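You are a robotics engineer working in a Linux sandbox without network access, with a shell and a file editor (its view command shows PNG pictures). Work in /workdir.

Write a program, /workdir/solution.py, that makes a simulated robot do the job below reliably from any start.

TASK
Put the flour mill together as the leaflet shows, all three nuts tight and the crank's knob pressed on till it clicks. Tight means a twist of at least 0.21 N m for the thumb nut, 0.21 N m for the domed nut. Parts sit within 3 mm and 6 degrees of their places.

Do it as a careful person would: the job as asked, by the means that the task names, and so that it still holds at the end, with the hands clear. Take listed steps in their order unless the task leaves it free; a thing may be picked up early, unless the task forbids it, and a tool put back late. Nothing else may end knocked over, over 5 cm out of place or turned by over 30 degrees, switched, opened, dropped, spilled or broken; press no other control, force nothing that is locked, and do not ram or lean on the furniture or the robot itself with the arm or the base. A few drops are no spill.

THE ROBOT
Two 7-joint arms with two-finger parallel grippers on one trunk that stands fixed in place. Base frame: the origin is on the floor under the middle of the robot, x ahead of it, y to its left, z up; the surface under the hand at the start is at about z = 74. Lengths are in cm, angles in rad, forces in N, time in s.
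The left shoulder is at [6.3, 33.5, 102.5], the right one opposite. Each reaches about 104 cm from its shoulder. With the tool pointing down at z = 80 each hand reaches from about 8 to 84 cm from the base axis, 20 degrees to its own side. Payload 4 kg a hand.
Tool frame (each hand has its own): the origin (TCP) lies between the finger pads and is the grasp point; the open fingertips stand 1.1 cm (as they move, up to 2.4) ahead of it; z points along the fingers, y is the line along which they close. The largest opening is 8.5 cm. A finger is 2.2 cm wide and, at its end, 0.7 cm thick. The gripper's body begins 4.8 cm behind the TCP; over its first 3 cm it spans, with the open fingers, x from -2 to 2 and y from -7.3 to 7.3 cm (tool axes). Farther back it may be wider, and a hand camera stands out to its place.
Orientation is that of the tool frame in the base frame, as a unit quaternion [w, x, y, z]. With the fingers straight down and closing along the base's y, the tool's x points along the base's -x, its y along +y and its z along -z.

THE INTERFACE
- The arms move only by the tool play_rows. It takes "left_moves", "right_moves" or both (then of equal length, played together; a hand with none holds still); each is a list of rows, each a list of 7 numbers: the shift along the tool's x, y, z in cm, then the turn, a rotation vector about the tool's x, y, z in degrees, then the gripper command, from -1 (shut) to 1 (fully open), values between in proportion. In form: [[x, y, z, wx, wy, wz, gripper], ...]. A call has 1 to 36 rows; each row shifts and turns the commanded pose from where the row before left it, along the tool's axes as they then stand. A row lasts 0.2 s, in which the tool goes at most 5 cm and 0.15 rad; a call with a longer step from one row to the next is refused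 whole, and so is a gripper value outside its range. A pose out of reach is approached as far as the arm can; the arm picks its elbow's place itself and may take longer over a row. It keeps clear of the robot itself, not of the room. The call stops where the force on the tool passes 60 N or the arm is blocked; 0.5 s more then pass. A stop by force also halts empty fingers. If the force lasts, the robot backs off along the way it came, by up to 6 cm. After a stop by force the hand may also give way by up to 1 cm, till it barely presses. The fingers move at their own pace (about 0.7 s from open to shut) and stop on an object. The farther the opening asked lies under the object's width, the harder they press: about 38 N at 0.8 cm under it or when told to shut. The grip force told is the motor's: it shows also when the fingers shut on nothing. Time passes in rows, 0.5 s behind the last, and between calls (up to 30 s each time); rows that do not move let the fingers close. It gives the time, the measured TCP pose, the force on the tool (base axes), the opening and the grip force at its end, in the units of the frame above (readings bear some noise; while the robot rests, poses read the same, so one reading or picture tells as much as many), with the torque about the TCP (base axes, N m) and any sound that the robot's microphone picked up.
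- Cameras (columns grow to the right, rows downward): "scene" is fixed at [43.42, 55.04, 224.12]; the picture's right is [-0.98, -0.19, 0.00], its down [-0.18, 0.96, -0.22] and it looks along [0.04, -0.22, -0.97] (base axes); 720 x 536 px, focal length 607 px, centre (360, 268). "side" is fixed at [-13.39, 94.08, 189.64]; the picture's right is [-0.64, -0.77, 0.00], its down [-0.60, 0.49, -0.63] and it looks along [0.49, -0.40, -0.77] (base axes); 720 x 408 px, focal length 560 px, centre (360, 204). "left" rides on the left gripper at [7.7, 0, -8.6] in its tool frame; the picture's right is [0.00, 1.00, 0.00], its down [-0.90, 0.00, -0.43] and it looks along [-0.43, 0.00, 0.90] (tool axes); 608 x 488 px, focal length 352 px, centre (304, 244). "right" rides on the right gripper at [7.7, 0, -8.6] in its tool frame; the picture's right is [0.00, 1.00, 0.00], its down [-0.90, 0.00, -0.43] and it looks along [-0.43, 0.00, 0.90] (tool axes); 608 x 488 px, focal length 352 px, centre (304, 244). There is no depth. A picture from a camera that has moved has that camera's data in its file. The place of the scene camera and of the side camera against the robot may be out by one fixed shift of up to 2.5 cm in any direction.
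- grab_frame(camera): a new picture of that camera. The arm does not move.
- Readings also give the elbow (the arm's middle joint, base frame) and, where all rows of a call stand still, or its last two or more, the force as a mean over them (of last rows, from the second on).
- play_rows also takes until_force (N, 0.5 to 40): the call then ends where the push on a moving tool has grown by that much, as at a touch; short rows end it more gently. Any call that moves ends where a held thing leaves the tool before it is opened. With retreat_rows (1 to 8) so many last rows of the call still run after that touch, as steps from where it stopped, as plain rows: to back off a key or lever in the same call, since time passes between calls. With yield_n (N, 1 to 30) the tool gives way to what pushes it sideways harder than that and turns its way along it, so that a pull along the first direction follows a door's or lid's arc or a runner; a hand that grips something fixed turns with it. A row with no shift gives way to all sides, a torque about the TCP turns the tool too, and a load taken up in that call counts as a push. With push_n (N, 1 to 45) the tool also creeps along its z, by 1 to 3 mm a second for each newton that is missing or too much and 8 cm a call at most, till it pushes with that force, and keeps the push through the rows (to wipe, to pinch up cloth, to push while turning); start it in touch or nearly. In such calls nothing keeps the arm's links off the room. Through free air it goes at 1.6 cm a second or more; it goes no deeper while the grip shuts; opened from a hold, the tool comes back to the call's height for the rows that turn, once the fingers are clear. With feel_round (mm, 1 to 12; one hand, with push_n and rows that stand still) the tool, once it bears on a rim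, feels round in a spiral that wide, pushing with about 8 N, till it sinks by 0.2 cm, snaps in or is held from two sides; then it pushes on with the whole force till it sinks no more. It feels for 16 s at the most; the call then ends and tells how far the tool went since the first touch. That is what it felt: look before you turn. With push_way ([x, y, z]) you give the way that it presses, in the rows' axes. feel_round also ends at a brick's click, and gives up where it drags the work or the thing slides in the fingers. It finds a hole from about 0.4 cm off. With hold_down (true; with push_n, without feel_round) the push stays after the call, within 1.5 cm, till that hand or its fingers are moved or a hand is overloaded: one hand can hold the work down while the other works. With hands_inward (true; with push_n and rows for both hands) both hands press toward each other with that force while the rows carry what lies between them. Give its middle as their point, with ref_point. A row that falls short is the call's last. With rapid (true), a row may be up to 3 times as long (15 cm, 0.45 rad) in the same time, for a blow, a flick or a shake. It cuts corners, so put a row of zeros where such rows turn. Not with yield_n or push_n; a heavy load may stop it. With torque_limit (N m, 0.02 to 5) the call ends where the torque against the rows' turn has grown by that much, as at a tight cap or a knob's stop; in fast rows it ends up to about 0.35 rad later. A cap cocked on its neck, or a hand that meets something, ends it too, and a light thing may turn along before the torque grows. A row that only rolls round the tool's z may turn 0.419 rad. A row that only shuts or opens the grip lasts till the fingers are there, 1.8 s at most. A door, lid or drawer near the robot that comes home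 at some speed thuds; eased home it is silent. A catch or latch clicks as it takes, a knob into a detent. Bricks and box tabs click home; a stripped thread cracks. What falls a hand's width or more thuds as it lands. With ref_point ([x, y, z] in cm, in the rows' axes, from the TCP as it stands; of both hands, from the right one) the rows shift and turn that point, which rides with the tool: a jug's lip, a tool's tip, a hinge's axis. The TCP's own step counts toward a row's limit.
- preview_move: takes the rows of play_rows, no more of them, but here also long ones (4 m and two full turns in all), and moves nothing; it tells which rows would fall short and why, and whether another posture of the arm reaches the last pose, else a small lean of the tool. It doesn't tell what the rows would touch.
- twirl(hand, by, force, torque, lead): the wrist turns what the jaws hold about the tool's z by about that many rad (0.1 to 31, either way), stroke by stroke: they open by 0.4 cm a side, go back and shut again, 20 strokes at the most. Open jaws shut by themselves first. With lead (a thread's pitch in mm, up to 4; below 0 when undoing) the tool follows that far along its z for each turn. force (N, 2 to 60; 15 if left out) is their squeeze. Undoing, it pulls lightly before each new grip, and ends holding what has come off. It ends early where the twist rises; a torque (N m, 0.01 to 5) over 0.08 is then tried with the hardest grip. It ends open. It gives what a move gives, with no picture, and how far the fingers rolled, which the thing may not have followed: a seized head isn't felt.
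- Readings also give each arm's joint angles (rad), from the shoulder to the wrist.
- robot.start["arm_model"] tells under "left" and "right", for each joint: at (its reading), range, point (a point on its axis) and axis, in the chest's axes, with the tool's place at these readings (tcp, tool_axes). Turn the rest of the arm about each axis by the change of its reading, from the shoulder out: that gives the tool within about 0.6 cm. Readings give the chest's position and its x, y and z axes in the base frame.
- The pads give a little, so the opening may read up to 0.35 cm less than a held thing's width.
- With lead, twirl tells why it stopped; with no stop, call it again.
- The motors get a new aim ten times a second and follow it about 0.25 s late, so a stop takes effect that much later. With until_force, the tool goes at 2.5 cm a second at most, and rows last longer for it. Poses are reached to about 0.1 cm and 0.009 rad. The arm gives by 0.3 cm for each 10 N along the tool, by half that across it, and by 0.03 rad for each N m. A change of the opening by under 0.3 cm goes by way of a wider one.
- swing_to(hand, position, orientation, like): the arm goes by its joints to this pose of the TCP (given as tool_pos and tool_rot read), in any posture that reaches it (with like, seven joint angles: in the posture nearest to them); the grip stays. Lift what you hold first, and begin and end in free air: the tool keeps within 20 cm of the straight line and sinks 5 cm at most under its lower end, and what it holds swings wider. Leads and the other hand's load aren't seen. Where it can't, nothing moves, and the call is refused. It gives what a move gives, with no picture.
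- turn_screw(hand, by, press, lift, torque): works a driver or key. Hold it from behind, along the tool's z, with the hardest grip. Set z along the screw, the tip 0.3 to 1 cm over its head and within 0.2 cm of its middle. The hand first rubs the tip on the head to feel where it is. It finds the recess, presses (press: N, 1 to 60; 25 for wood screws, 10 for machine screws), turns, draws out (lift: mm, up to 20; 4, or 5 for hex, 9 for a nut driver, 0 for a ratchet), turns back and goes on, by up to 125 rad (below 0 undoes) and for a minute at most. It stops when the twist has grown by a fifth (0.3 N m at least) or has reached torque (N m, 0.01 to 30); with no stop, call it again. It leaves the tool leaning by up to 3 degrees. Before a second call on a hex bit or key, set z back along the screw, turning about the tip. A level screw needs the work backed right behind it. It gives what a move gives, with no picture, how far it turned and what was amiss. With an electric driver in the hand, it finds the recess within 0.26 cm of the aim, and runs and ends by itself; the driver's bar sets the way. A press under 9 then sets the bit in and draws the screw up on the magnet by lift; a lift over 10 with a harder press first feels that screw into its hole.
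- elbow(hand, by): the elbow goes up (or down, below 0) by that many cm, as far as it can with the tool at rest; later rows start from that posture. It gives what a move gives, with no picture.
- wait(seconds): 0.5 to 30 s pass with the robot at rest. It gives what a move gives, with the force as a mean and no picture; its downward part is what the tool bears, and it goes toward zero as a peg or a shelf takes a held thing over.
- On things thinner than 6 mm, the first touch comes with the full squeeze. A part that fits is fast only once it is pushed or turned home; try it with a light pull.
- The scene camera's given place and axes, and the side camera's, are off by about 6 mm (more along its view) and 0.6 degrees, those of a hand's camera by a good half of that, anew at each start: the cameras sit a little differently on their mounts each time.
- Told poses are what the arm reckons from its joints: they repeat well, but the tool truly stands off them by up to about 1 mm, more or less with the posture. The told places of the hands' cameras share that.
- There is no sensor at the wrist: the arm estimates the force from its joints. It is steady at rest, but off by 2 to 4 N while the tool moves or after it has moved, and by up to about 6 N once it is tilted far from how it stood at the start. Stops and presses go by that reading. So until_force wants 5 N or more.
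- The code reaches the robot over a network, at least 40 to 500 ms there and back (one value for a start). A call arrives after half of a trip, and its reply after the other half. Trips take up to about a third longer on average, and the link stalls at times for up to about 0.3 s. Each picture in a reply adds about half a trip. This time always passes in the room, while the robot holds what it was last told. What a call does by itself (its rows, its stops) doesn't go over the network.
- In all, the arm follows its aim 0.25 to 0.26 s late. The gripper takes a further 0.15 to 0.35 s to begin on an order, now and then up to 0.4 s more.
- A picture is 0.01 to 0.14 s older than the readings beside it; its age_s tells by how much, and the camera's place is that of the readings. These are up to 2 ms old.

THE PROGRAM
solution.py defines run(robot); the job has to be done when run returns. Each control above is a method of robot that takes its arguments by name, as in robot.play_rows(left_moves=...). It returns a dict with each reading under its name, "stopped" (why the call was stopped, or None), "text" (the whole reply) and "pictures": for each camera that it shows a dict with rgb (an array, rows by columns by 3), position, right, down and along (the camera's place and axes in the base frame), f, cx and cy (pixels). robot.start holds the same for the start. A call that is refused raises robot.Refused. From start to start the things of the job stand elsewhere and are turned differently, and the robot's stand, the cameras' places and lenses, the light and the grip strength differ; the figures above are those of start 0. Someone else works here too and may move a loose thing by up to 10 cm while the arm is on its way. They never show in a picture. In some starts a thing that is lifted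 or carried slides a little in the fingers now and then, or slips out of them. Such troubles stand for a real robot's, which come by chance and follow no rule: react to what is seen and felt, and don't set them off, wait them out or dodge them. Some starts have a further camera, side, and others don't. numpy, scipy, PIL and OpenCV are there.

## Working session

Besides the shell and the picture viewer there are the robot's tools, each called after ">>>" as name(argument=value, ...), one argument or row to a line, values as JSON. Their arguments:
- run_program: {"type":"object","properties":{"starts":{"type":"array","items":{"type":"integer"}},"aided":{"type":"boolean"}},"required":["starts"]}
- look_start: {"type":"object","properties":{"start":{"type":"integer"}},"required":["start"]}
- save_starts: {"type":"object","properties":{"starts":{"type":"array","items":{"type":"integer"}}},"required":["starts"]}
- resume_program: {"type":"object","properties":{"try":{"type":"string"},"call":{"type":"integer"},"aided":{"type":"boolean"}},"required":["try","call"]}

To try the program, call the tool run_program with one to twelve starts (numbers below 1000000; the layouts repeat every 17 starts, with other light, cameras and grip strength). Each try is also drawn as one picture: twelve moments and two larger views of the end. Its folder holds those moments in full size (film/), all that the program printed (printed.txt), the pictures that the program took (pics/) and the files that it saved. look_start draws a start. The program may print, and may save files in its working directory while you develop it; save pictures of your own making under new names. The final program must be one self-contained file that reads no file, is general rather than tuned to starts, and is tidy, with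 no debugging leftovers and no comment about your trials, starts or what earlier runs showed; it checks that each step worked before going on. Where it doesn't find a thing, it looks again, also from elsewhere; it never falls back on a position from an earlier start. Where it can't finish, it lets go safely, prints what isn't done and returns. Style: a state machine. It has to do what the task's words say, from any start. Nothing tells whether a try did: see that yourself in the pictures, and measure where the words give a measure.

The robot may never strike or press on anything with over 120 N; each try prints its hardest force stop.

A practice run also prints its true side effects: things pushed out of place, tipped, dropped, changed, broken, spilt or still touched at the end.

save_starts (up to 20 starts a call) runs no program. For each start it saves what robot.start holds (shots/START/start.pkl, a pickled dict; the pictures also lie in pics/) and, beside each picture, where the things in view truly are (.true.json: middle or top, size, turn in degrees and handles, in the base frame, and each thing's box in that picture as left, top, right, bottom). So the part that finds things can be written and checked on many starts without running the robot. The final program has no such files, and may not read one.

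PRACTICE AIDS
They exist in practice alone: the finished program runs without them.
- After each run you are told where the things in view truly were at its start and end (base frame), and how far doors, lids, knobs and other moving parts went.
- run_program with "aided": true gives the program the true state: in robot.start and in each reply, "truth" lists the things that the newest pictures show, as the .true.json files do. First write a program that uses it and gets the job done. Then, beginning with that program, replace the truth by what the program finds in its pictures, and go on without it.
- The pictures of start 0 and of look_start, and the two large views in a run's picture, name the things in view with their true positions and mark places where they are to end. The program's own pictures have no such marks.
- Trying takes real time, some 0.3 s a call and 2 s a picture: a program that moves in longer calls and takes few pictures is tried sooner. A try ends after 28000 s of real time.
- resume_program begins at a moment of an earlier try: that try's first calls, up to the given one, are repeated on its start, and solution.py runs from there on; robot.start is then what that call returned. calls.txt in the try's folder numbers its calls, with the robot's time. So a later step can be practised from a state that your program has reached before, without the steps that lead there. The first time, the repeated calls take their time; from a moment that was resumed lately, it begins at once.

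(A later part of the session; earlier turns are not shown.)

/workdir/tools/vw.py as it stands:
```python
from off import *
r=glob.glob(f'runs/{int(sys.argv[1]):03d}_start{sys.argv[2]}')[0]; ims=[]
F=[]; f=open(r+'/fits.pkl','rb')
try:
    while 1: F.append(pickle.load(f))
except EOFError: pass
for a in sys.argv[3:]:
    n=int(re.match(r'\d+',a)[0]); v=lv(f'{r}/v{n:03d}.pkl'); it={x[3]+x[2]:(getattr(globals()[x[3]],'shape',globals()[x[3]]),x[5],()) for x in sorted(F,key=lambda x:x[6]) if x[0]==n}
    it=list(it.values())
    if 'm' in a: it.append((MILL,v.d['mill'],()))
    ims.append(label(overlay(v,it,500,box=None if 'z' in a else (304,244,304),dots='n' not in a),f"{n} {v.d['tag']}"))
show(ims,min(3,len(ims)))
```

View /workdir/runs/021_start2574/film.png

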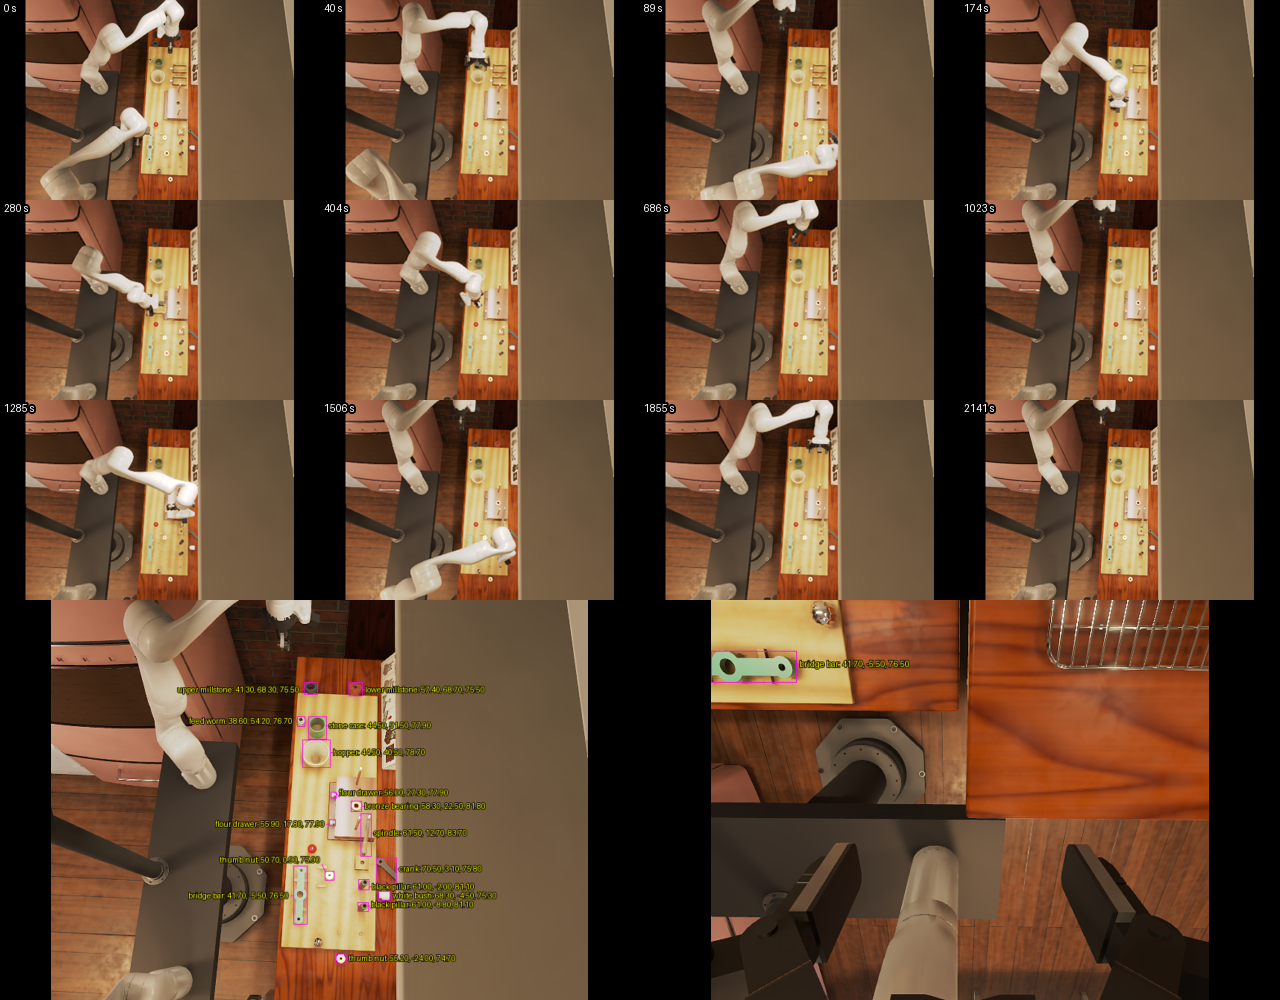

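```bash
cd /workdir && cat src/45_finder.py && python tools/vw.py 21 2574 56n 60n 72n 75n
```

```text
# ---------------------------------------------------------------- finding loose parts

def rough_mill(view):
    """The pose of the mill to within a few cm, from the pale tray on the red table; None if that does not show."""
    grid = np.dstack(np.meshgrid(np.arange(-10.0, 130), np.arange(-110.0, 110), [BOARD], indexing='ij'))
    pale, red = (sample(view.coloured(colour), view.project(grid), cv2.BORDER_CONSTANT) / 255
                 for colour in (PINE, MAHOGANY))
    near = np.dstack(np.meshgrid(np.arange(-55.0, 56), np.arange(-55.0, 56), [BOARD - 0.5], indexing='ij'))
    found = []
    for yaw in range(-44, 45, 2):
        gap = TRAY.solids[0].gap(moved(turn('z', -yaw), near))
        inside, around = (cv2.filter2D(tones, -1, area / area.sum(), borderType=cv2.BORDER_CONSTANT)
                          for tones, area in ((pale - red, gap < 0), (red - pale, (gap > 0) & (gap < 6))))
        scores = np.maximum(inside, 0) * around
        found.append((scores.max(), *grid.reshape(-1, 3)[scores.argmax(), :2], yaw))
    score, x, y, yaw = max(found)
    return shift(x, y) @ turn('z', yaw) if score > 0.02 else None


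def settled(kind, pose):
    """The pose of a resting part, set exactly upright on its support if it stands nearly so."""
    if kind.reversible and pose[2, 2] < -0.2:
        pose = pose @ shift(z=kind.shape.high[2]) @ turn('x', 180)
    if angle(pose[:3, 2], UP) > 2 + 20 / kind.shape.size ** 1.5:
        return pose
    upright = shift(*moved(pose, kind.shape.centre)) @ turn('z', heading(pose)) @ shift(*-kind.shape.centre)
    levels = np.array([TABLE] + [block.high[2] for block in SUPPORTS])
    drop = min(upright[2, 3] - levels, key=abs)
    return shift(z=-drop * (abs(drop) < 0.65)) @ upright


def likeness(views, kind, pose, support, solids):
    """How well the views bear out a part, from the share of its outline that shows and from its colour."""
    points, colour = moved(pose, kind.mark[0]), kind.mark[1]
    shares = np.concatenate([sample(view.coloured(colour), view.project(points)[None])[0][view.shows(points, solids)]
                             for view in views]) / 255
    return support * min(1.0, max(0.3, 2 * support - 1) + 1.4 * (shares.sum() + 1) / (len(shares) + 2))


class Finder:
    """Tries the ways in which a part can rest on the table against the edges and colours in a set of views."""

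    STEP, SCALE, LEVEL = 0.35, 9.0, 76.0
    CORNER, EXTENT = np.array([-34.0, -70.0]), np.array([70.0, 140.0])
    SURE, PLAUSIBLE, CONCEIVABLE = 0.56, 0.33, 0.25
    # For each manner of resting, how much it is believed, and how far a fit may shift and turn the part.
    MANNERS = {'upright': (1.0, (0.3, 0.3, 0.05, 1, 1, 10)), 'leaning': (0.9, (0.3, 0.3, 0.2, 4, 4, 10)),
               'lying': (0.9, (0.3, 0.3, 0.05, 1, 1, 10)), 'inverted': (0.9, (0.3, 0.3, 0.05, 1, 1, 10)),
               'tumbled': (0.8, (0.4, 0.4, 0.3, 6, 6, 10))}

    def __init__(self, views, mill, solids):
        self.views, self.mill, self.solids = views, mill, solids
        x, y = np.meshgrid(*(np.arange(0, length, self.STEP) for length in self.EXTENT), indexing='ij')
        spots = np.c_[x.ravel(), y.ravel(), 0 * x.ravel()] + [*self.CORNER, 0]
        self.columns, self.ground = x.shape[1], ground_level(spots)
        spots[:, 2] = self.ground
        self.index = np.flatnonzero((np.abs(spots[:, 0] - 1) < 24) & (np.abs(spots[:, 1]) < 59)
                                    & (LEAFLET_FOOT.gap(spots) > 0))
        self.spots = spots[self.index].astype(np.float32)
        self.eyes = moved(inverse(mill), [view.eye for view in views]).astype(np.float32)
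        slants = np.linalg.norm(self.spots[:, None, :2] - self.eyes[:, :2], axis=2) / (self.eyes[:, 2] - self.LEVEL)
        for slant, view in zip(slants.T, views):
            near = np.flatnonzero(slant < 1.2)
            slant[near] += 2 * ~view.shows(moved(mill, self.spots[near] + 1.5 * UP), solids, margin=15)
        self.choice = np.argsort(slants, 1)[:, :4]
        self.valid = np.take_along_axis(slants, self.choice, 1) < 1.2
        self.charts = np.zeros((len(views), *(self.EXTENT * self.SCALE).astype(int), 9), np.uint8)
        for chart, view in zip(self.charts, views):
            self.draw(chart, view)

    def from_above(self, view, image):
        plane = moved(self.mill, np.c_[self.CORNER + [[0, 0], [1, 0], [0, 1]], [self.LEVEL] * 3])
        origin, x, y = (plane - view.eye) @ view.pose[:3, :3]
        lens = np.c_[view.focal * np.eye(3)[:, :2], [*view.middle, 1]]
        return cv2.warpPerspective(image, lens @ np.c_[(y - origin) / self.SCALE, (x - origin) / self.SCALE, origin],
                                   self.charts.shape[2:0:-1], flags=cv2.INTER_LINEAR | cv2.WARP_INVERSE_MAP,
                                   borderMode=cv2.BORDER_REPLICATE)

    def draw(self, chart, view):
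        """Charts the view from straight above: the strength of edges in eight directions; layer 8 is for a colour."""
        grain = grain_of(self.from_above(view, view.image), 3.5)
        for layer, double in enumerate(np.arange(8) * np.pi / 4):
            strength = np.maximum(grain @ np.float32([np.cos(double), np.sin(double)]), 0) ** 2
            chart[..., layer] = cv2.blur(cv2.dilate((255 * strength).astype(np.uint8), np.ones((3, 3))), (3, 3))

    def read(self, rows, heights, points, layers, count):
        """The mean of the charts at points set on some of the spots, over the steepest views of each spot."""
        choice, valid = self.choice[rows, :count], self.valid[rows, :count]
        eyes = self.eyes[choice][:, :, None]
        stretch = (eyes[..., 2] - self.LEVEL) / np.maximum(eyes[..., 2] - (heights[:, None, None] + points[:, 2]), 1)
        cell = choice[:, :, None]
        for axis in (0, 1):
            place = (self.spots[rows, axis, None, None] + points[:, axis] - eyes[..., axis]) * stretch
            place = (place + (eyes[..., axis] - float(self.CORNER[axis]))) * self.SCALE + 0.5
            size = self.charts.shape[1 + axis]
            cell = cell * size + np.clip(place, 0, size - 1).astype(int)
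        return (self.charts.ravel()[cell * 9 + layers].mean(2) / 255 * valid).sum(1) / (valid.sum(1) + 0.25)

    def relief(self, solids):
        """The ground with the solids standing on it."""
        ground, spots = self.ground.copy(), moved(self.mill, self.spots) * [1, 1, 0]
        for solid in solids:
            rows = np.flatnonzero(self.around(solid.pose[:3, 3], solid.bulk))
            levels = solid.pose[2, 3] + np.arange(-solid.bulk, solid.bulk, 0.2)
            tops = (levels * (solid.gap(spots[rows, None] + levels[:, None] * UP) < 0.1)).max(1)
            ground[self.index[rows]] = np.maximum(ground[self.index[rows]], tops)
        return ground

    def around(self, place, radius):
        return np.linalg.norm((self.spots - moved(inverse(self.mill), place))[:, :2], axis=1) < radius

    def attitudes(self, kind, manner):
        """Attitudes of a part, each with its tilt over an edge of the tray and the spots where it may occur."""
        def spins(period):
            count = 1 + int(np.radians(period) * kind.shape.size / 1.4)
            return [turn('z', period * each / count) for each in range(count)]

        if manner == 'tumbled':
            axes, sweep_of_tilt = ('xy', 350) if kind.period > 90 else ('y', 180)
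            return [(spin @ turn(axis, tilt), np.eye(4), True) for axis in axes for spin in spins(360)
                    for tilt in range(0, sweep_of_tilt // (1 + kind.reversible) + 1, 10)]
        if manner != 'leaning':
            found = {'upright': spins(kind.period),
                     'lying': [spin @ side for side in kind.lying for spin in spins(180 if kind.reversible else 360)],
                     'inverted': [spin @ turn('x', 180) for spin in spins(kind.period) if not kind.reversible]}
            return [(attitude, np.eye(4), True) for attitude in found[manner]]
        found = []
        for axis, sign in itertools.product((0, 1), (1, -1)):
            beyond = sign * (self.spots[:, axis] - (TRAY.high if sign > 0 else TRAY.low)[axis])
            near = (beyond > -1.5) & (beyond < 5) & (TRAY.solids[0].gap(self.spots) < 5)
            for tilt in np.radians([7, 14, 22, 30]):
                tip = twist(tilt * sign * np.cross(UP, np.eye(3)[axis]))
                found += [(spin, tip, near) for spin in spins(kind.period)]
        return found

    def guesses(self, kind, manner, free, ground, count):
        """The likeliest poses, on the free spots, for a part that rests in the given manner."""
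        shape, found, outlines = kind.shape, [], {}
        for attitude, tip, allowed in self.attitudes(kind, manner):
            rows = np.flatnonzero(free & allowed)
            pose = tip @ attitude @ shift(*-shape.centre)
            levels = moved(attitude, shape.points)[:, 2]
            feet = moved(pose, thinned(shape.points, 80) if manner == 'tumbled'
                         else thinned(shape.points[levels < levels.min() + 0.1], 30))
            heights = np.zeros(len(rows), np.float32)
            for cell, foot in zip(np.round(feet[:, :2] / self.STEP).astype(int) @ [self.columns, 1], feet):
                np.maximum(heights, ground[self.index[rows] + cell] - foot[2], heights)
            vertical = tuple(pose[2, :3].round(2))
            if vertical not in outlines:
                outlines[vertical] = [thinned(each, 60) for each in shape.outline(moved(inverse(pose), [2, 1, 60]))]
            points, tangents = outlines[vertical]
            points, core = moved(pose, points).astype(np.float32), moved(pose, shape.core).astype(np.float32)
            tangents = tangents @ pose[:3, :3].T
            layers = np.round(np.arctan2(-tangents[:, 1], tangents[:, 0]) * 8 / np.pi).astype(int) % 8
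            for few, views, kept in ((12, 2, 1500), (30, 3, 200), (60, 4, 30)):
                scores = (self.read(rows, heights, thinned(points, few), thinned(layers, few), views)
                          * np.minimum(0.1 + self.read(rows, heights, core[:few // 4], 8, views), 0.7))
                best = np.argsort(-scores)[:kept]
                rows, heights, scores = rows[best], heights[best], scores[best]
            found += [(score, np.r_[spot[:2], height], pose)
                      for score, spot, height in zip(scores, self.spots[rows], heights)]
        chosen = []
        for _, centre, pose in sorted(found, key=lambda each: -each[0])[:600]:
            rivals = [other for middle, other in chosen if np.linalg.norm(middle - centre) < 1.5]
            if len(rivals) < 2 and all(np.linalg.norm(rotation_between(other, pose)) > 0.45 for other in rivals):
                chosen.append((centre, pose))
            if len(chosen) == count:
                break
        return [self.mill @ shift(*centre) @ pose for centre, pose in chosen]

    def sightings(self, parts, taken):
        """Scored poses for parts of one kind, outside the taken solids.

        Tumbled attitudes are tried last, round where a part was lost and round the best of the doubtful poses.
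        """
        kind, screens = parts[0].kind, self.solids + taken
        for chart, view in zip(self.charts, self.views):
            chart[..., 8] = self.from_above(view, view.coloured(kind.colour))
        rows = np.flatnonzero(self.valid[:, 0])
        body = np.float32(thinned(kind.shape.core, 16) - kind.shape.centre * [1, 1, 0])
        free, ground, found = np.zeros(len(self.spots), bool), self.ground, []
        free[rows] = self.read(rows, self.spots[rows, 2], body, 8, 3) > 0.02
        free[free] = clearance(taken, moved(self.mill, self.spots[free] + UP)[:, None]) > 0.6
        for manner, (belief, spreads) in self.MANNERS.items():
            found.sort(key=lambda each: -each[0])
            sure = [pose for score, pose in found if score > self.SURE]
            is_settled = sure and (len(parts) == 1 or any(distance(sure[0], each) > 3 for each in sure))
            if is_settled and (kind.shape.size > 8 or manner == 'tumbled'):
                break
            if manner == 'tumbled':
                areas = [self.around(moved(pose, kind.shape.centre), 2.5) for _, pose in found[:4 * len(parts)]]
                areas += [self.around(part.last_seen, 15) for part in parts if part.last_seen is not None]
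                free, ground = np.any(areas or [free], 0), self.relief(taken + [peg.at(self.mill) for peg in PEGS])
            for guess in self.guesses(kind, manner, free, ground, 16 if manner == 'tumbled' else 2 * len(parts) + 2):
                centre = moved(inverse(self.mill) @ guess, kind.shape.centre)
                row = np.abs(self.spots - centre)[:, :2].sum(1).argmin()
                views = [self.views[each] for each in self.choice[row][self.valid[row]]]
                if views:
                    reaches = (7, 5, 4, 3, 2) if manner == 'tumbled' else (4, 3, 2)
                    pose, support = fit(views, kind.shape, guess, spreads, screens, reaches)
                    found.append((belief * likeness(views, kind, pose, support, screens), pose))
        return found

    def find(self, parts, taken, least):
        """Gives each part a pose that scores at least so much, else its old one, or None; plain parts come last."""
        kinds = sorted(dict.fromkeys(part.kind for part in parts), key=lambda kind: -kind.shape.size)
        groups = [[kind] for kind in kinds if kind.shape.size > 6.5]
        groups += [[kind for kind in kinds[len(groups):] if (kind is DOMED_NUT) == last] for last in (False, True)]
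        for group in groups:
            wanted = [part for part in parts if part.kind in group]
            found = []
            for kind in group:
                alike = [part for part in wanted if part.kind is kind]
                for score, pose in self.sightings(alike, taken):
                    doubts = sum(part.doubts(pose) for part in alike)
                    found.append((score * 0.75 ** doubts, score, kind, pose))
                found += [(0, 1, kind, part.pose) for part in alike if part.pose is not None]
            for part in wanted:
                part.pose = None
            for _, score, kind, pose in sorted(found, key=lambda each: -each[0]):
                part = next((part for part in wanted if part.kind is kind and part.pose is None), None)
                gaps = clearance(taken, moved(pose, kind.shape.core)[:, None])
                if part and score > least and np.mean(gaps < 0) < 0.15 and gaps.min() > -0.7:
                    part.pose = pose
                    taken = taken + [solid.at(pose) for solid in kind.shape.solids]
```

View /workdir/v/a.png

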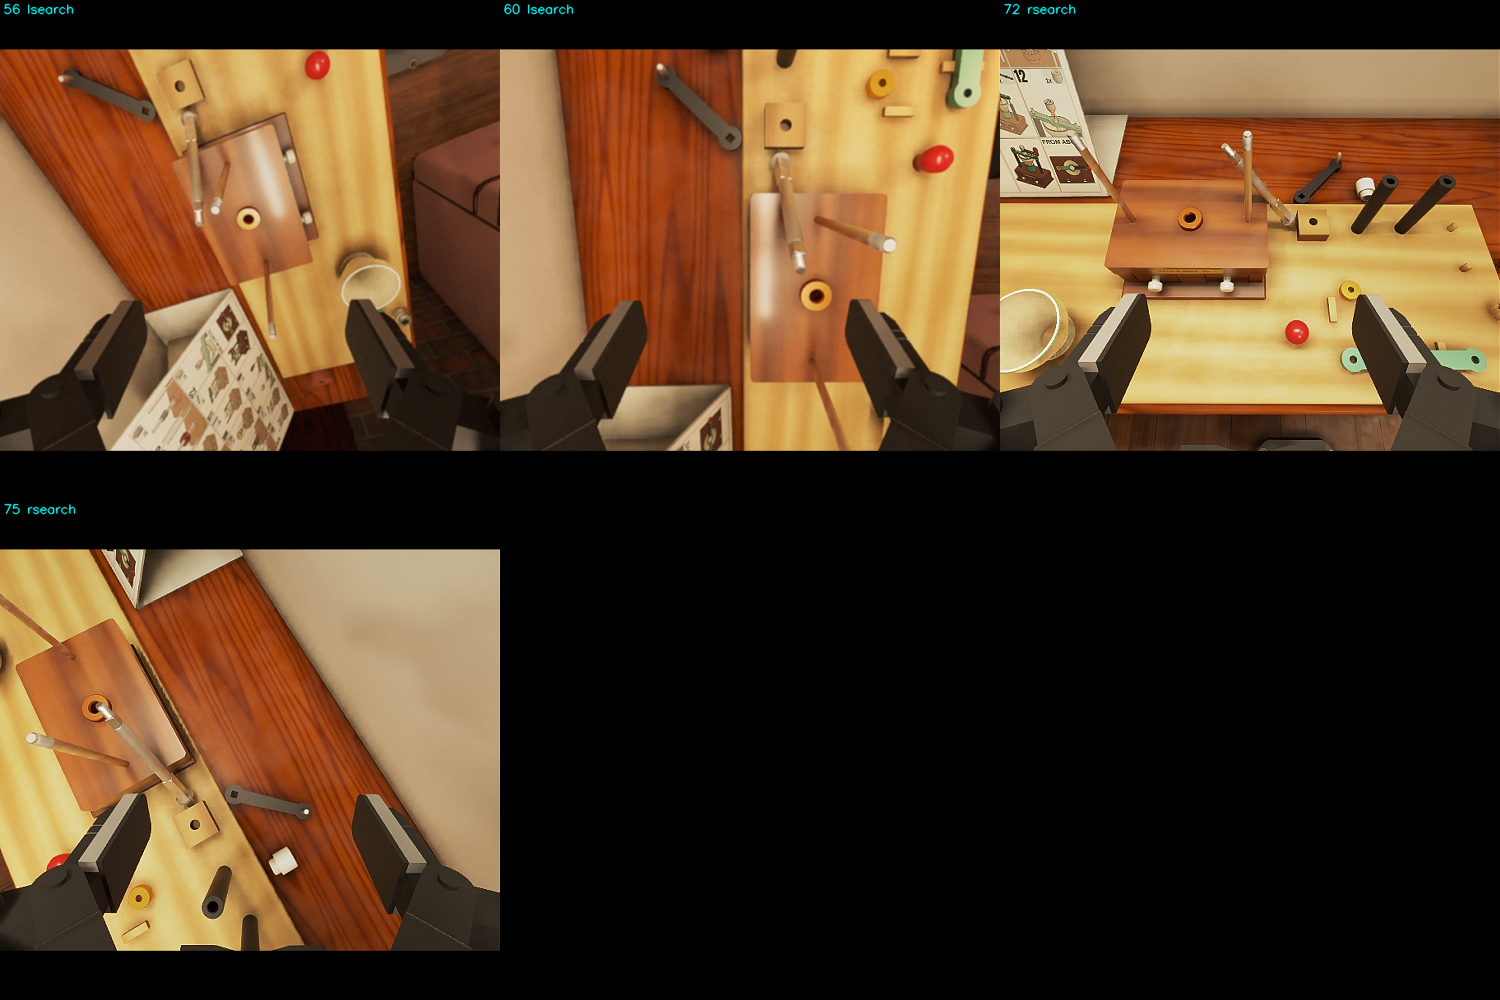

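```bash
cd /workdir && cat src/35_kit.py
```

```text
# ---------------------------------------------------------------- the kit and the room
# In the mill's frame the origin lies on the floor under the spindle, and the drawers open toward -x.

TABLE, BOARD, PLINTH, DECK = 74.0, 75.2, 76.2, 82.2
ROD_Y, ROD_TOP, SLOT_Y, CRANK_ARM = 7.5, 96.78, 4.7, 9.5
LEAFLET = box(0, 12, 16.5, 60, 0, 33).at(shift(8.3, 0, TABLE) @ turn('y', 16))
LEAFLET_FOOT = box(8.5, 28, 16.8, 60, 70, 75)
ROOM = [box(-23.8, 28, -60, 60, 60, TABLE), box(27.5, 60, -150, 150, 0, 250), box(-30, 28, -150, -61, 0, 90.5),
        box(-20, 28, -150, -64, 0, 95), box(-130, -50, 29, 100, 0, 162), box(-130, 28, 88, 150, 0, 250),
        LEAFLET, LEAFLET_FOOT]
TRAY = Block(-21.48, 7.36, -43.87, 43.87, TABLE, BOARD)
STAND = Block(0.52, 4.9, -19.37, -14.98, BOARD, 77.37)
BASE = [Block(-6.53, 6.53, -9.98, 9.98, 79.75, DECK), Block(-6.3, 6.3, -9.73, 9.73, PLINTH - 0.1, 79.75),
        Block(-8.74, 6.3, -9.93, 9.93, BOARD, PLINTH - 0.1)]
RESTS = [Block(x0, x1, y - 0.5, y + 0.5, BOARD, 76) for x0, x1, rows
         in ((-11.9, -8.3, (-19, -25)), (-18.8, -14.4, (-23.5, -32.5))) for y in rows]
PEGS = [post(0.45, BOARD, top, x, y)
        for x, y, top in ((2.7, -39, 76.4), (-4, -39, 76.4), (2.7, -24.4, 77.7), (2.7, -31.3, 77.7))]
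RODS = [Lathe((DECK, 0.387), (95.05, 0.387), (95.05, 0.314), (ROD_TOP, 0.314), pose=shift(y=y))
        for y in (ROD_Y, -ROD_Y)]
OPENINGS = [tube(1, 80, DECK)] + [Block(-6.3, 4, y - 2.9, y + 2.9, PLINTH - 0.1, 79.75) for y in (SLOT_Y, -SLOT_Y)]
BODY = Shape([*BASE, *RODS], OPENINGS, 0.5)
MILL = Shape([*BASE, *RODS, TRAY, STAND], OPENINGS, 0.7)
HOLE = Shape([Block(-6.53, 6.53, -9.98, 9.98, -2.4, 0)], [tube(1, -2.2, 0)], 0.3)
ROD_TIP = Shape([Lathe((-5, 0.387), (-1.73, 0.387), (-1.73, 0.314), (0, 0.314))], step=0.1)
NUT_FOOT = Shape([tube(0.95, 0, 0.1)], [tube(0.37, 0, 0.1)], 0.1)
DRAWER_RIM = Shape([Block(-3.46, 5.38, -2.4, 2.4, 0.2, 0.3)], step=0.4)
SUPPORTS = [TRAY, *RESTS, STAND, BASE[2], BASE[0]]


def ground_level(points):
    """The height of what a loose part would rest on, at points in the mill's frame."""
    level = np.full(len(points), TABLE, np.float32)
    for block in SUPPORTS:
        level[np.all((points[:, :2] > block.low[:2]) & (points[:, :2] < block.high[:2]), 1)] = block.high[2]
    return level


def tip_reach(opening):
    """How far the fingertips stand ahead of the TCP."""
    return float(np.sqrt(5.715 ** 2 - (opening / 2 - 0.49) ** 2) - 3.27)


# The tool's pose in the part's frame. Grasps of one family differ only by their spin about the part's axis.
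# The line of closing may slope by up to the sine `slope`.
Grasp = namedtuple('Grasp', 'tool width cost family spin slope')
# A grasp of this cost is too weak to fit a part with.
FETCH_ONLY = 7.0
THIN_WALL = 0.7

# Colours, as lowest and highest (hue in degrees, saturation, value).
GLARE = [((-30, 0, 0.8), (330, 0.25, 1))]
PINE = [((33, 0.25, 0.55), (58, 0.72, 1))]
MAHOGANY = [((10, 0.7, 0.15), (27, 1, 1))]
WOOD = [((22, 0, 0), (60, 0.95, 1))]
DARK = [((22, 0, 0), (330, 0.85, 0.45)), ((-30, 0, 0), (330, 0.45, 0.75))]
GREEN = [((55, 0, 0), (330, 1, 1)), ((35, 0, 0), (55, 0.8, 0.6))]
WHITE = [((-30, 0, 0.55), (330, 0.33, 1)), ((27, 0, 0), (38, 0.5, 1))]
STEEL = [((-30, 0, 0), (330, 0.3, 1)), ((18, 0, 0), (40, 0.5, 1)), ((22, 0, 0), (36, 0.72, 0.65))]
BRONZE = [((19, 0.75, 0), (38, 1, 1)), ((28, 0.4, 0.65), (45, 1, 1))] + GLARE
BRASS = [((23, 0.9, 0), (27, 1, 1)), ((27, 0.72, 0), (60, 1, 1)), ((42, 0.2, 0.6), (62, 1, 1))] + GLARE
BRICK = [((6, 0.5, 0), (18, 0.88, 1)), ((18, 0.5, 0.3), (25, 0.8, 1))]
RED = [((-15, 0.4, 0), (12, 1, 1))]


class Grip:
    """A place where the pads can take a part: from the heights `low` up, or from `high` down if it is inverted.

    The tool's heading is one of `yaws` at the spot `at`, and the whole may be spun about the part's axis.
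    """

    ALL_ROUND = range(0, 360, 15)

    def __init__(self, width, low, high=None, at=(0, 0), yaws=(0,), spins=ALL_ROUND,
                 leans=(-35, -15, 0, 15, 25, 35, 55, 70), depths=(1.15, 0.45), cost=0.0, frame=np.eye(4)):
        self.width, self.grasps = width, []
        ends = [shift(z=low)] + ([] if high is None else [shift(z=high) @ turn('x', 180)])
        for (side, end), yaw, lean, depth in itertools.product(enumerate(ends), yaws, leans, depths):
            if lean == 0 and depth != depths[0]:
                continue
            rise = depth * np.cos(np.radians(lean)) + 1.1 * abs(np.sin(np.radians(lean)))
            tool = frame @ shift(*at) @ end @ shift(z=rise) @ aim(yaw, lean) @ shift(z=depth - tip_reach(width))
            price = cost + max(lean / 100, -lean / 12) + 1.5 * (depth != depths[0])
            self.grasps += [Grasp(turn('z', spin) @ tool, width, price, (self, side, yaw, lean, depth), spin,
                                  0.3 if len(spins) > 2 else 0.75) for spin in spins]


def flats(width, low, high=None, x=0.0, spins=(0,), **options):
    """A grip across two faces that run along x."""
    return Grip(width, low, high, (x, 0), (0, 180), spins, **{'depths': (1.15,), **options})


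def faces(thickness, low, x):
    """A grip across the top and the bottom of a part that lies on its side."""
    return flats(thickness, low, -low, x, leans=(0, 15, 35), cost=1, frame=shift(z=thickness / 2) @ turn('x', -90))


def ends(length):
    """Grips from end to end, to pull a lying part out of a tight spot."""
    return [Grip(length, low, yaws=(90, 270), leans=(0,), cost=4 + 2 * low, frame=shift(z=length / 2) @ turn('y', -90))
            for low in (-0.7, 0.05)]


class Kind:
    """A sort of part. Its origin lies in its foot, and z is up as it sits in the mill.

    period: the turn about z after which it looks the same, 0 if it is round
    lying: the turns that lay it on its side; reversible: whether it is the same upside down
    mark: points and their colour that tell it from a lookalike, if that is not simply its whole body
    """

    def __init__(self, name, colour, shape, grips, period=0, lying=(turn('y', 90),), reversible=False, mark=None):
        self.name, self.colour, self.shape, self.mark = name, colour, shape, mark or (shape.core, colour)
        self.grasps = [grasp for grip in grips for grasp in grip.grasps]
        self.period, self.lying, self.reversible = period, lying, reversible


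ON_EITHER_SIDE = turn('x', 90), turn('x', -90)
DRAWER = Kind(
    'drawer', WOOD,
    Shape([Block(-3.46, 5.75, -2.78, 2.78, 0, 3.1), Block(-3.96, -3.46, -2.8, 2.8, 0, 3.5),
           Lathe((0, 0.47), (0.95, 0.47), (0.95, 0.88), (1.8, 0.88), pose=shift(-3.96, 0, 1.92) @ turn('y', -90))],
          [Block(-3.46, 5.38, -2.4, 2.4, 0.44, 3.1)], 0.4),
    [flats(5.6, 1.0, 2.2, -2.3), flats(5.6, 1.7, x=-2.3, cost=1), flats(5.6, 1.0, 2.5, 2, cost=1), faces(3.1, 1, 0),
     flats(5.6, 0.5, x=-2.3, leans=(90,), cost=2),
     *(Grip(0.45, 1.5, at=(0.5, y), yaws=(0, 180), spins=(0,), depths=(1.15,), cost=2) for y in (2.59, -2.59))],
    360, (turn('y', 90), *ON_EITHER_SIDE),
    mark=(np.array([[x, y, 2.4] for x in (-5.5, -5.2) for y in (-0.4, 0, 0.4)]), WHITE))
BEARING = Kind(
    'bearing', BRONZE,
    Shape([Lathe((0, 0.98), (1.6, 0.98), (1.6, 1.54), (2.4, 1.54))], [Lathe((0, 0.63), (2.15, 0.63), (2.4, 0.78))]),
    [Grip(3.1, 1.72, 2.25), Grip(3.1, 0.6, cost=1), *ends(2.4)], lying=(turn('y', 68),))
SPINDLE = Kind(
    'spindle', STEEL,
    Shape([Lathe((0, 0.59), (2.2, 0.59), (2.2, 1.11), (2.6, 1.11)), square(0.58, 2.6, 7.1),
           tube(0.59, 7.1, 16.62), square(0.405, 16.62, 17.72), tube(0.3, 17.72, 19.2)], step=0.25),
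    [Grip(1.18, 13.2, depths=(1.5,)), Grip(1.18, 8, leans=(-35, 55), depths=(-0.45, -1.0), cost=2),
     Grip(1.18, 7.5, leans=(90,), depths=(0.5,), cost=2)],
    90, (turn('y', 92),))
LOWER_STONE = Kind(
    'lower millstone', BRICK, Shape([tube(2.4, 0, 1.8)], [square(0.63, 0, 1.8)]),
    [Grip(4.75, 0.2, 1.6), *ends(1.8)], 90)
WORM = Kind(
    'feed worm', STEEL, Shape([tube(1.13, 0, 3.0)], [square(0.63, 0, 3.0)]), [Grip(2.5, 0.4, 2.6), *ends(3)],
    90, reversible=True)
UPPER_STONE = Kind(
    'upper millstone', DARK, Shape([tube(2.4, 0, 1.5)], [tube(1.48, 0, 1.5)]), [Grip(4.75, 0.2, 1.4), *ends(1.5)],
    reversible=True)
CASE = Kind(
    'stone case', GREEN, Shape([tube(2.96, 0, 5.4)], [tube(2.5, 0, 5.4)], 0.3), [Grip(5.9, 2.3, 3.2), *ends(5.4)],
    reversible=True)
HOPPER = Kind(
    'hopper', WOOD,
    Shape([Lathe((0, 2.44), (0.65, 2.44), (0.65, 2.9), (1.15, 2.9), (1.15, 2.32), (5.2, 4.51), (7, 4.52))],
          [Lathe((0, 1.7), (1, 1.7), (5.3, 4.22), (7, 4.26))], 0.35),
    [Grip(0.35, 5.5, at=(0, 4.38), yaws=(0, 180), depths=(1.15,)),
     Grip(5.8, -0.3, 2.1, leans=(55, 70, 85), depths=(1.15,), cost=3)], lying=(turn('y', 70),))
PILLAR = Kind(
    'pillar', DARK, Shape([tube(1, 0, 11.8)], [tube(0.5, 0, 11.8)], 0.3),
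    [Grip(2.0, 8.2, depths=(1.5,)), Grip(2.0, 6, 5.8, leans=(-35, 55), depths=(0.15, -0.25), cost=2),
     Grip(2.0, 5.5, 6.3, leans=(90,), depths=(0.75,), cost=3)], reversible=True)
BRIDGE = Kind(
    'bridge bar', GREEN + GLARE,
    Shape([Block(-ROD_Y, ROD_Y, -1.11, 1.11, 0, 1), tube(2, 0, 1)] + [tube(1.4, 0, 1, x) for x in (ROD_Y, -ROD_Y)],
          [tube(1.03, 0, 1)] + [tube(0.47, 0, 1, x) for x in (ROD_Y, -ROD_Y)], 0.3),
    [flats(4.0, -0.3, leans=(0,)), flats(2.2, 0.15, x=3.3, spins=(0, 180), cost=-0.5), faces(1.0, 0.1, 0)],
    180, (turn('x', 90),), True)
BUSH = Kind(
    'bush', WHITE,
    Shape([Lathe((0, 0.97), (0.9, 0.97), (0.9, 1.36), (3.1, 1.36))], [Lathe((0, 0.62), (2.85, 0.62), (3.1, 0.79))]),
    [Grip(2.8, 1.15, 2.85), *ends(3.1)])
THUMB_NUT = Kind(
    'thumb nut', BRASS, Shape([Lathe((0, 0.9), (0.33, 0.9), (0.33, 1.33), (1.42, 1.33))], [tube(0.42, 0, 1.42)]),
    [Grip(2.75, 0.2, 1.2), *ends(1.4)])
CRANK = Kind(
    'crank', DARK,
    Shape([Block(0, CRANK_ARM, -0.8, 0.8, 0, 1.2), tube(1.29, 0, 1.2), tube(1.1, 0, 1.2, CRANK_ARM),
           Lathe((1.2, 0.39), (3.25, 0.39), (3.5, 0.25), pose=shift(CRANK_ARM))], [square(0.43, 0, 1.2)], 0.25),
    [flats(1.6, 0.15, 1.15, 4.0), flats(1.55, 0.15, x=6.5, cost=1), flats(2.55, 0.15, cost=2.5),
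     flats(2.2, -0.6, 1.8, CRANK_ARM, leans=(85,), cost=3), faces(1.2, 0.1, 4.5),
     Grip(0.75, 1.45, at=(CRANK_ARM, 0), yaws=(90, 270), spins=(0,), depths=(1.15,), cost=FETCH_ONLY)],
    360, (*ON_EITHER_SIDE, turn('y', 192)))
DOMED_NUT = Kind(
    'domed nut', STEEL,
    Shape([tube(0.93, 0, 0.4), Fluted(12, 0.035, (0.4, 1.38), (1.75, 1.38)),
           Lathe((1.65, 1.33), (1.85, 1.31), (2.05, 1.19), (2.25, 0.8), (2.42, 0.01))], [tube(0.33, 0, 1.4)], 0.15),
    [Grip(2.9, 0.25, 1.95, spins=range(15, 360, 30)), *ends(2.4)], 30,
    (turn('y', 90) @ turn('z', 15), turn('y', 158), turn('y', 158) @ turn('z', 15)))
KNOB = Kind(
    'knob', RED, Shape([Lathe((0, 1.08), (0.9, 1.08), (2.2, 1.44), (3.2, 1.44), (4.03, 1.0), (4.3, 0.01))]),
    [Grip(2.9, 1.2, 4.0), *ends(4.3)], lying=(turn('y', 90), turn('y', 79)))
DRAWER_PUSH = Grip(0.0, 1.2, at=(-6.86, 0), spins=(0,), leans=(0,))
CRANK_PIN = Grip(0.75, 0.25, leans=(55, 70, 85), depths=(0.9,))
NUTS = THUMB_NUT, DOMED_NUT
KEYED = LOWER_STONE, WORM, CRANK


class Part:
    """One step of the leaflet. The part goes to its seat against the direction `way`, over the length `stroke`."""

    def __init__(self, kind, seat, mouth, way=UP):
        self.kind, self.seat, self.way = kind, seat, np.array(way, float)
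        self.stroke = mouth - seat[:3, 3] @ self.way
        self.on_spindle = mouth == SPINDLE_TOP
        clear = self.way * (self.stroke + 1)
        self.lane = np.vstack([line(0 * UP, clear), line(clear, clear + (5 - 3.5 * self.way[2]) * UP)])
        self.pose = self.last_seen = None
        self.fitted, self.to_fasten = False, kind in (*NUTS, KNOB)
        self.missed_at, self.failed_grasps = [], []

    @property
    def solids(self):
        return [] if self.pose is None else [solid.at(self.pose) for solid in self.kind.shape.solids]

    @property
    def centre(self):
        return moved(self.pose, self.kind.shape.centre)

    def outline(self, pose):
        return moved(pose, thinned(self.kind.shape.points, 150))

    def doubts(self, pose):
        """How often the part was expected at this pose and was not there."""
        centre = shift(*self.kind.shape.centre)
        return sum(distance(pose @ centre, each @ centre) < 0.8 and angle(pose[:3, 2], each[:3, 2]) < 45
                   for each in self.missed_at)


SPINDLE_TOP, DRAWER_AJAR = 100.0, 4.55


def leaflet():
    """The parts in the order in which they go on."""
    return [*(Part(DRAWER, shift(-2.35 - DRAWER_AJAR, y, PLINTH), 12.3, (-1, 0, 0)) for y in (SLOT_Y, -SLOT_Y)),
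            Part(BEARING, shift(z=80.6), DECK),
            Part(SPINDLE, shift(z=80.8), 83.0),
            Part(LOWER_STONE, shift(z=83.4), SPINDLE_TOP),
            Part(WORM, shift(z=85.2), SPINDLE_TOP),
            Part(UPPER_STONE, shift(z=85.2), SPINDLE_TOP),
            Part(CASE, shift(z=DECK), SPINDLE_TOP),
            Part(HOPPER, shift(z=86.97), SPINDLE_TOP),
            *(Part(PILLAR, shift(0, y, DECK), ROD_TOP) for y in (ROD_Y, -ROD_Y)),
            Part(BRIDGE, shift(z=94.0) @ turn('z', 90), SPINDLE_TOP),
            Part(BUSH, shift(z=94.1), SPINDLE_TOP),
            *(Part(THUMB_NUT, shift(0, y, 95.0), ROD_TOP) for y in (ROD_Y, -ROD_Y)),
            Part(CRANK, shift(z=97.42) @ turn('z', -90), SPINDLE_TOP),
            Part(DOMED_NUT, shift(z=98.62), SPINDLE_TOP),
            Part(KNOB, shift(0, -CRANK_ARM, 98.62), 100.92)]
```

```bash
cd /workdir && cat src/40_vision.py && cat tools/st.py && ls runs/021_start2574 | grep -E "^s[0-9]" | tr '\n' ' '
```

```text
# ---------------------------------------------------------------- pictures and fitting

def sample(image, pixels, border=cv2.BORDER_REPLICATE):
    """Bilinear samples of an image on a two-dimensional array of (column, row)."""
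    return cv2.remap(image, pixels.astype(np.float32), None, cv2.INTER_LINEAR, borderMode=border)


def grain_of(image, faint=1.0):
    """Per pixel, the doubled direction across a crisp edge, of length 0 to 1."""
    def tensor(tones):
        dx, dy = (cv2.Sobel(tones, cv2.CV_32F, i, 1 - i, scale=1 / 8) for i in (1, 0))
        return (dx * dx - dy * dy).sum(2), 2 * (dx * dy).sum(2), (dx * dx + dy * dy).sum(2)

    cos, sin, power = tensor(image)
    crisp = np.maximum(np.sqrt(power) - 0.8 * np.sqrt(tensor(cv2.GaussianBlur(image, (0, 0), 3.5))[2]), 0) ** 2
    weight = crisp / (crisp + faint ** 2) / (power + 1e-6)
    return np.dstack([cos * weight, sin * weight]).astype(np.float32)


class View:
    """A picture with the pose of its camera, and the solids of the hand that blocks part of it."""

    def __init__(self, picture, correction=np.eye(4)):
        axes = np.stack([picture['right'], picture['down'], picture['along']], 1)
        self.told = shift(*picture['position'])
        self.told[:3, :3] = Rotation.from_matrix(axes).as_matrix()
        self.pose = self.told @ correction
        self.rgb, self.focal = picture['rgb'], picture['f']
        self.middle = np.array([picture['cx'], picture['cy']]) - 0.5
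        self.limits = np.array(self.rgb.shape[1::-1]) - 1
        self.blockers = []

    @property
    def eye(self):
        return self.pose[:3, 3]

    @cached_property
    def image(self):
        """The picture with its dark tones spread and its grain smoothed."""
        return cv2.GaussianBlur(100 * np.log(self.rgb.astype(np.float32) + 40), (0, 0), 0.7)

    @cached_property
    def grain(self):
        return grain_of(self.image)

    def coloured(self, colour):
        """A mask of the pixels that have the colour."""
        tones = cv2.cvtColor(cv2.blur(self.rgb, (3, 3)).astype(np.float32) / 255, cv2.COLOR_RGB2HSV)
        tones[..., 0] = (tones[..., 0] + 30) % 360 - 30
        return np.max([cv2.inRange(tones, np.float64(low), np.float64(high)) for low, high in colour], 0)

    def pixels(self, in_camera):
        return self.middle + self.focal * in_camera[..., :2] / np.maximum(in_camera[..., 2:], 0.1)

    def project(self, points):
        return self.pixels((points - self.eye) @ self.pose[:3, :3])

    def shows(self, points, solids=(), margin=3):
        """Which of the points lie in the picture and behind none of the solids."""
        pixels = self.project(points)
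        shown = np.all((pixels > margin) & (pixels < self.limits - margin), -1)
        if shown.any():
            middle = points.mean(0)
            ray, spread = self.eye - middle, np.linalg.norm(points - middle, axis=1).max()
            for solid in [*self.blockers, *solids]:
                offset = solid.pose[:3, 3] - middle
                aside = offset - min(max(offset @ ray / (ray @ ray), 0), 1) * ray
                if aside @ aside < (spread + solid.bulk) ** 2:
                    shown &= ~solid.hides(points, self.eye)
        return shown

    def trace(self, shape, pose, solids=()):
        """The shown outline of a shape at a pose: its own points, their pixels and normals."""
        points, tangents = shape.outline(moved(inverse(pose), self.eye))
        world = moved(pose, points)
        pixels = self.project(world)
        shown = self.shows(world, solids)
        along = unit(self.project(moved(pose, points + 0.01 * tangents)) - pixels)
        return points[shown], pixels[shown], (along[:, ::-1] * [1, -1])[shown]

    def edges_near(self, pixels, normals, reach):
        """For each pixel, the offset along its normal to the likeliest edge, and a trust of 0 to 1."""
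        steps = np.arange(-reach - 1.5, reach + 1.6, 0.5)
        lines = pixels[:, None] + steps[:, None] * normals[:, None]
        aside = (normals[:, ::-1] * [1, -1])[:, None]
        profile = sum(sample(self.image, lines + k * aside) for k in (-1.3, 0, 1.3)) / 3
        slope = np.linalg.norm(profile[:, 2:] - profile[:, :-2], axis=2)
        before, here, after, steps = slope[:, :-2], slope[:, 1:-1], slope[:, 2:], steps[2:-2]
        peaks = np.where((here >= before) & (here > after), here, 0)
        best = (peaks / (peaks + 8) * np.exp(-0.5 * (steps / reach) ** 2)).argmax(1)
        rows = np.arange(len(best))
        before, here, after, peak = (each[rows, best] for each in (before, here, after, peaks))
        offsets = steps[best] + np.clip(0.25 * (after - before) / (2 * here - before - after + 1e-6), -0.3, 0.3)
        grain = sample(self.grain, (pixels + offsets[:, None] * normals)[None])[0]
        return offsets, np.maximum((grain * doubled(normals)).sum(1), 0) ** 2 * (peak > 0)


def doubled(normals):
    return np.c_[normals[:, 0] ** 2 - normals[:, 1] ** 2, 2 * normals[:, 0] * normals[:, 1]]


def adjust(sightings, poses_of, spreads, reaches, start=None):
    """Finds the parameters that lay outlines on the edges in pictures.

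    A sighting is (view, shape, solids in the way); poses_of(parameters) gives a pose for each.
    Returns the parameters and the share of the outlines that is borne out, in their weaker direction.
    """
    spreads = np.array(spreads, float)
    scaled = np.zeros(len(spreads)) if start is None else start / spreads

    def measure(reach):
        found = []
        for (view, shape, solids), pose in zip(sightings, poses_of(scaled * spreads)):
            points, pixels, normals = view.trace(shape, pose, solids)
            offsets, trust = view.edges_near(pixels, normals, reach) if len(points) else np.zeros((2, 0))
            found.append((points, pixels + offsets[:, None] * normals, normals, trust, offsets))
        return found

    def misses(values, found):
        return np.concatenate([((view.project(moved(pose, points)) - edges) * normals).sum(1)
                               for (view, _, _), pose, (points, edges, normals, _, _)
                               in zip(sightings, poses_of(values * spreads), found)])

    for reach in reaches:
        found = measure(reach)
        trust = np.concatenate([each[3] for each in found])
        miss = misses(scaled, found)
        slopes = np.array([misses(scaled + step, found) - miss for step in 1e-3 * np.eye(len(scaled))]) / 1e-3
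        change = np.zeros(len(scaled))
        for tolerance in np.array([0.7, 0.45, 0.3, 0.3]) * reach:
            weighted = slopes * 0.5 * trust / (1 + ((miss + change @ slopes) / tolerance) ** 2) ** 2
            change = -np.linalg.solve(weighted @ slopes.T + np.eye(len(scaled)), weighted @ miss + scaled)
        scaled = scaled + change
    shares, counts = [], []
    for _, _, normals, trust, offsets in measure(2):
        borne = np.sqrt(trust) * np.exp(-0.5 * (offsets / 1.3) ** 2)
        ratio = np.linalg.solve(normals.T @ normals + 0.5 * np.eye(2), normals.T @ (borne[:, None] * normals))
        shares.append(np.sort(np.linalg.eigvals(ratio).real) @ [0.85, 0.15])
        counts.append(len(normals))
    return scaled * spreads, float(np.dot(shares, counts) / max(sum(counts), 20))


def nudged(pose, pivot, values):
    """The pose shifted along and turned about the axes of the pivot."""
    axes, origin = pivot[:3, :3], pivot[:3, 3]
    return shift(*origin + axes @ values[:3]) @ twist(axes @ np.radians(values[3:])) @ shift(*-origin) @ pose


def fit(views, shape, pose, spreads, solids=(), reaches=(6, 4, 2.5, 2), pivot=None):
    """Refines the pose of a shape; returns it with the share of its outline that was seen."""
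    pivot = shift(*moved(pose, shape.centre)) if pivot is None else pivot
    values, support = adjust([(view, shape, solids) for view in views],
                             lambda values: [nudged(pose, pivot, values)] * len(views), spreads, reaches)
    return nudged(pose, pivot, values), support


def fit_square(views, shape, pose, spreads, solids, pivot=None):
    """Like fit, for a round part with a square that may stand at any turn."""
    trials = [fit(views, shape, pose @ turn('z', yaw), spreads, solids, (4, 3, 2), pivot)
              for yaw in (0, 18, -18, 36, -36)]
    return trials[np.argmax([support - 0.025 * bool(rank) for rank, (_, support) in enumerate(trials)])]


def sweep(view, shape, pose, limits, steps, solids=(), pivot=None):
    """The pose that suits the view best on a grid of nudges."""
    pivot = shift(*moved(pose, shape.centre)) if pivot is None else pivot
    points, _, normals = (thinned(each, 150) for each in view.trace(shape, pose, solids))
    if not len(points):
        return pose
    ranges = [np.arange(-(limit // step), limit // step + 1) * step for limit, step in zip(limits, np.repeat(steps, 3))]
    shifts = np.array(list(itertools.product(*ranges[:3])))
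    grain, found = cv2.GaussianBlur(grain_of(view.image, 2.0), (0, 0), 1.5), []
    for turns in itertools.product(*ranges[3:]):
        places = moved(nudged(pose, pivot, [0, 0, 0, *turns]), points) + (shifts @ pivot[:3, :3].T)[:, None]
        match = (sample(grain, view.project(places), cv2.BORDER_CONSTANT) * doubled(normals)).sum(2)
        scores = np.maximum(match, 0).mean(1)
        found.append((scores.max(), *shifts[scores.argmax()], *turns))
    return nudged(pose, pivot, max(found)[1:])


def refit(view, shape, pose, spreads, limits, solids=(), pivot=None):
    """Refines a pose that is most likely right to within `spreads`, but may have changed by up to `limits`."""
    near = fit([view], shape, pose, spreads, solids, (5, 3, 2), pivot)
    guess = sweep(view, shape, pose, limits, (0.1, min(4.0, 15 / shape.size)), solids, pivot)
    wider = np.where(limits, np.maximum(spreads, [0.2, 0.2, 0.2, 3, 3, 3]), spreads)
    far = fit([view], shape, guess, wider, solids, (5, 3, 2, 2), pivot)
    return far if far[1] > near[1] + 0.06 else near


def fit_held(view, kind, pose, width, solids, is_known):
    """Refines the pose of a part between the pads, where it may have slid, or turned about their axis.

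    One that is pinched by a thin wall may also sag. The larger the change, the better it has to be borne out.
    """
    shape, closing = kind.shape, view.tool[:3, 1]
    across = unit(np.cross(closing, pose[:3, 2] + 0.001 * view.tool[:3, 2]))
    pivot = view.tool @ shift(z=tip_reach(width) - 1)
    pivot[:3, :3] = np.c_[across, closing, np.cross(across, closing)]
    spin, flutes = {0: 0.01, 30: 4, 90: 2}.get(kind.period, 0.7), 15 * (kind is DOMED_NUT)
    step, doubt = min(5.0, 24 / shape.size), 0.05 if shape.size > 6.5 else 0.12

    def tried(guess, slide, tilt, handicap, sag=0.3):
        found, support = fit([view], shape, guess, (slide, 0.06, slide, sag, tilt, spin), solids, (4, 3, 2, 2), pivot)
        return support - handicap, found, support

    def swept(start, limits, steps):
        return sweep(view, shape, start, limits, steps, solids, pivot)

    trials = [tried(pose, 0.07, 0.6, 0),
              tried(swept(pose, (0.41, 0.11, 0.11, 0, 0, flutes), (0.05, 5)), 0.07, 0.6, 0.03),
              tried(swept(pose, (0.31, 0, 0.11, 0, 6, flutes), (0.1, step / 2)), 0.08, 2.5, doubt)]
    trials += [tried(swept(pose @ shift(z=-drop), (0.21, 0, 0.51, 0, 2, 0), (0.1, 1)), 0.2, 1, doubt + 0.02)
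               for drop in np.arange(1, shape.high[2] / 3)]
    trials += [tried(swept(nudged(pose, pivot, [0, 0, 0, 0, tilt, 0]), (1.3, 0, 1.3, 0, 6, flutes / 1.5), (0.1, step)),
                     0.2, 3, doubt + 0.07) for tilt in range(-48, 49, 12)]
    if width < THIN_WALL:
        trials += [tried(guess, 0.15, 2, 0.01, 2)
                   for guess in (pose, swept(pose, (0.31, 0.11, 0.51, 12, 6, 0), (0.1, 1.5)))]
    if is_known:
        support = fit([view], shape, pose, np.ones(6), solids, ())[1]
        trials.append((support + 0.04, pose, support))
    return max(trials, key=lambda trial: trial[0])[1:]
from sim import *
def load(f):
    d=pickle.load(open(f,'rb')); s=int(re.search(r'start(\d+)',f).group(1))
    st=pickle.load(open(f'shots/{s%17}/start.pkl','rb')); st={**st,**d['read'],'arm_model':d['arm']}
    R=Fake(st); j=R.job=Job(R); j.tray,j.mill=d['tray'],d['mill']; j.unseen=[]; R.state=''
    for p,q,f in zip(j.parts,d['poses'],d['fitted']): p.pose,p.fitted=q,f
    j.part=j.loose[0] if j.loose else None; j.hand=j.left
    return R,j
s0052.pkl s0066.pkl s0083.pkl s0111.pkl s0145.pkl s0165.pkl s0183.pkl s0204.pkl s0277.pkl s0344.pkl s0411.pkl s0478.pkl s0545.pkl s0612.pkl s0679.pkl s0746.pkl s0813.pkl 
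```

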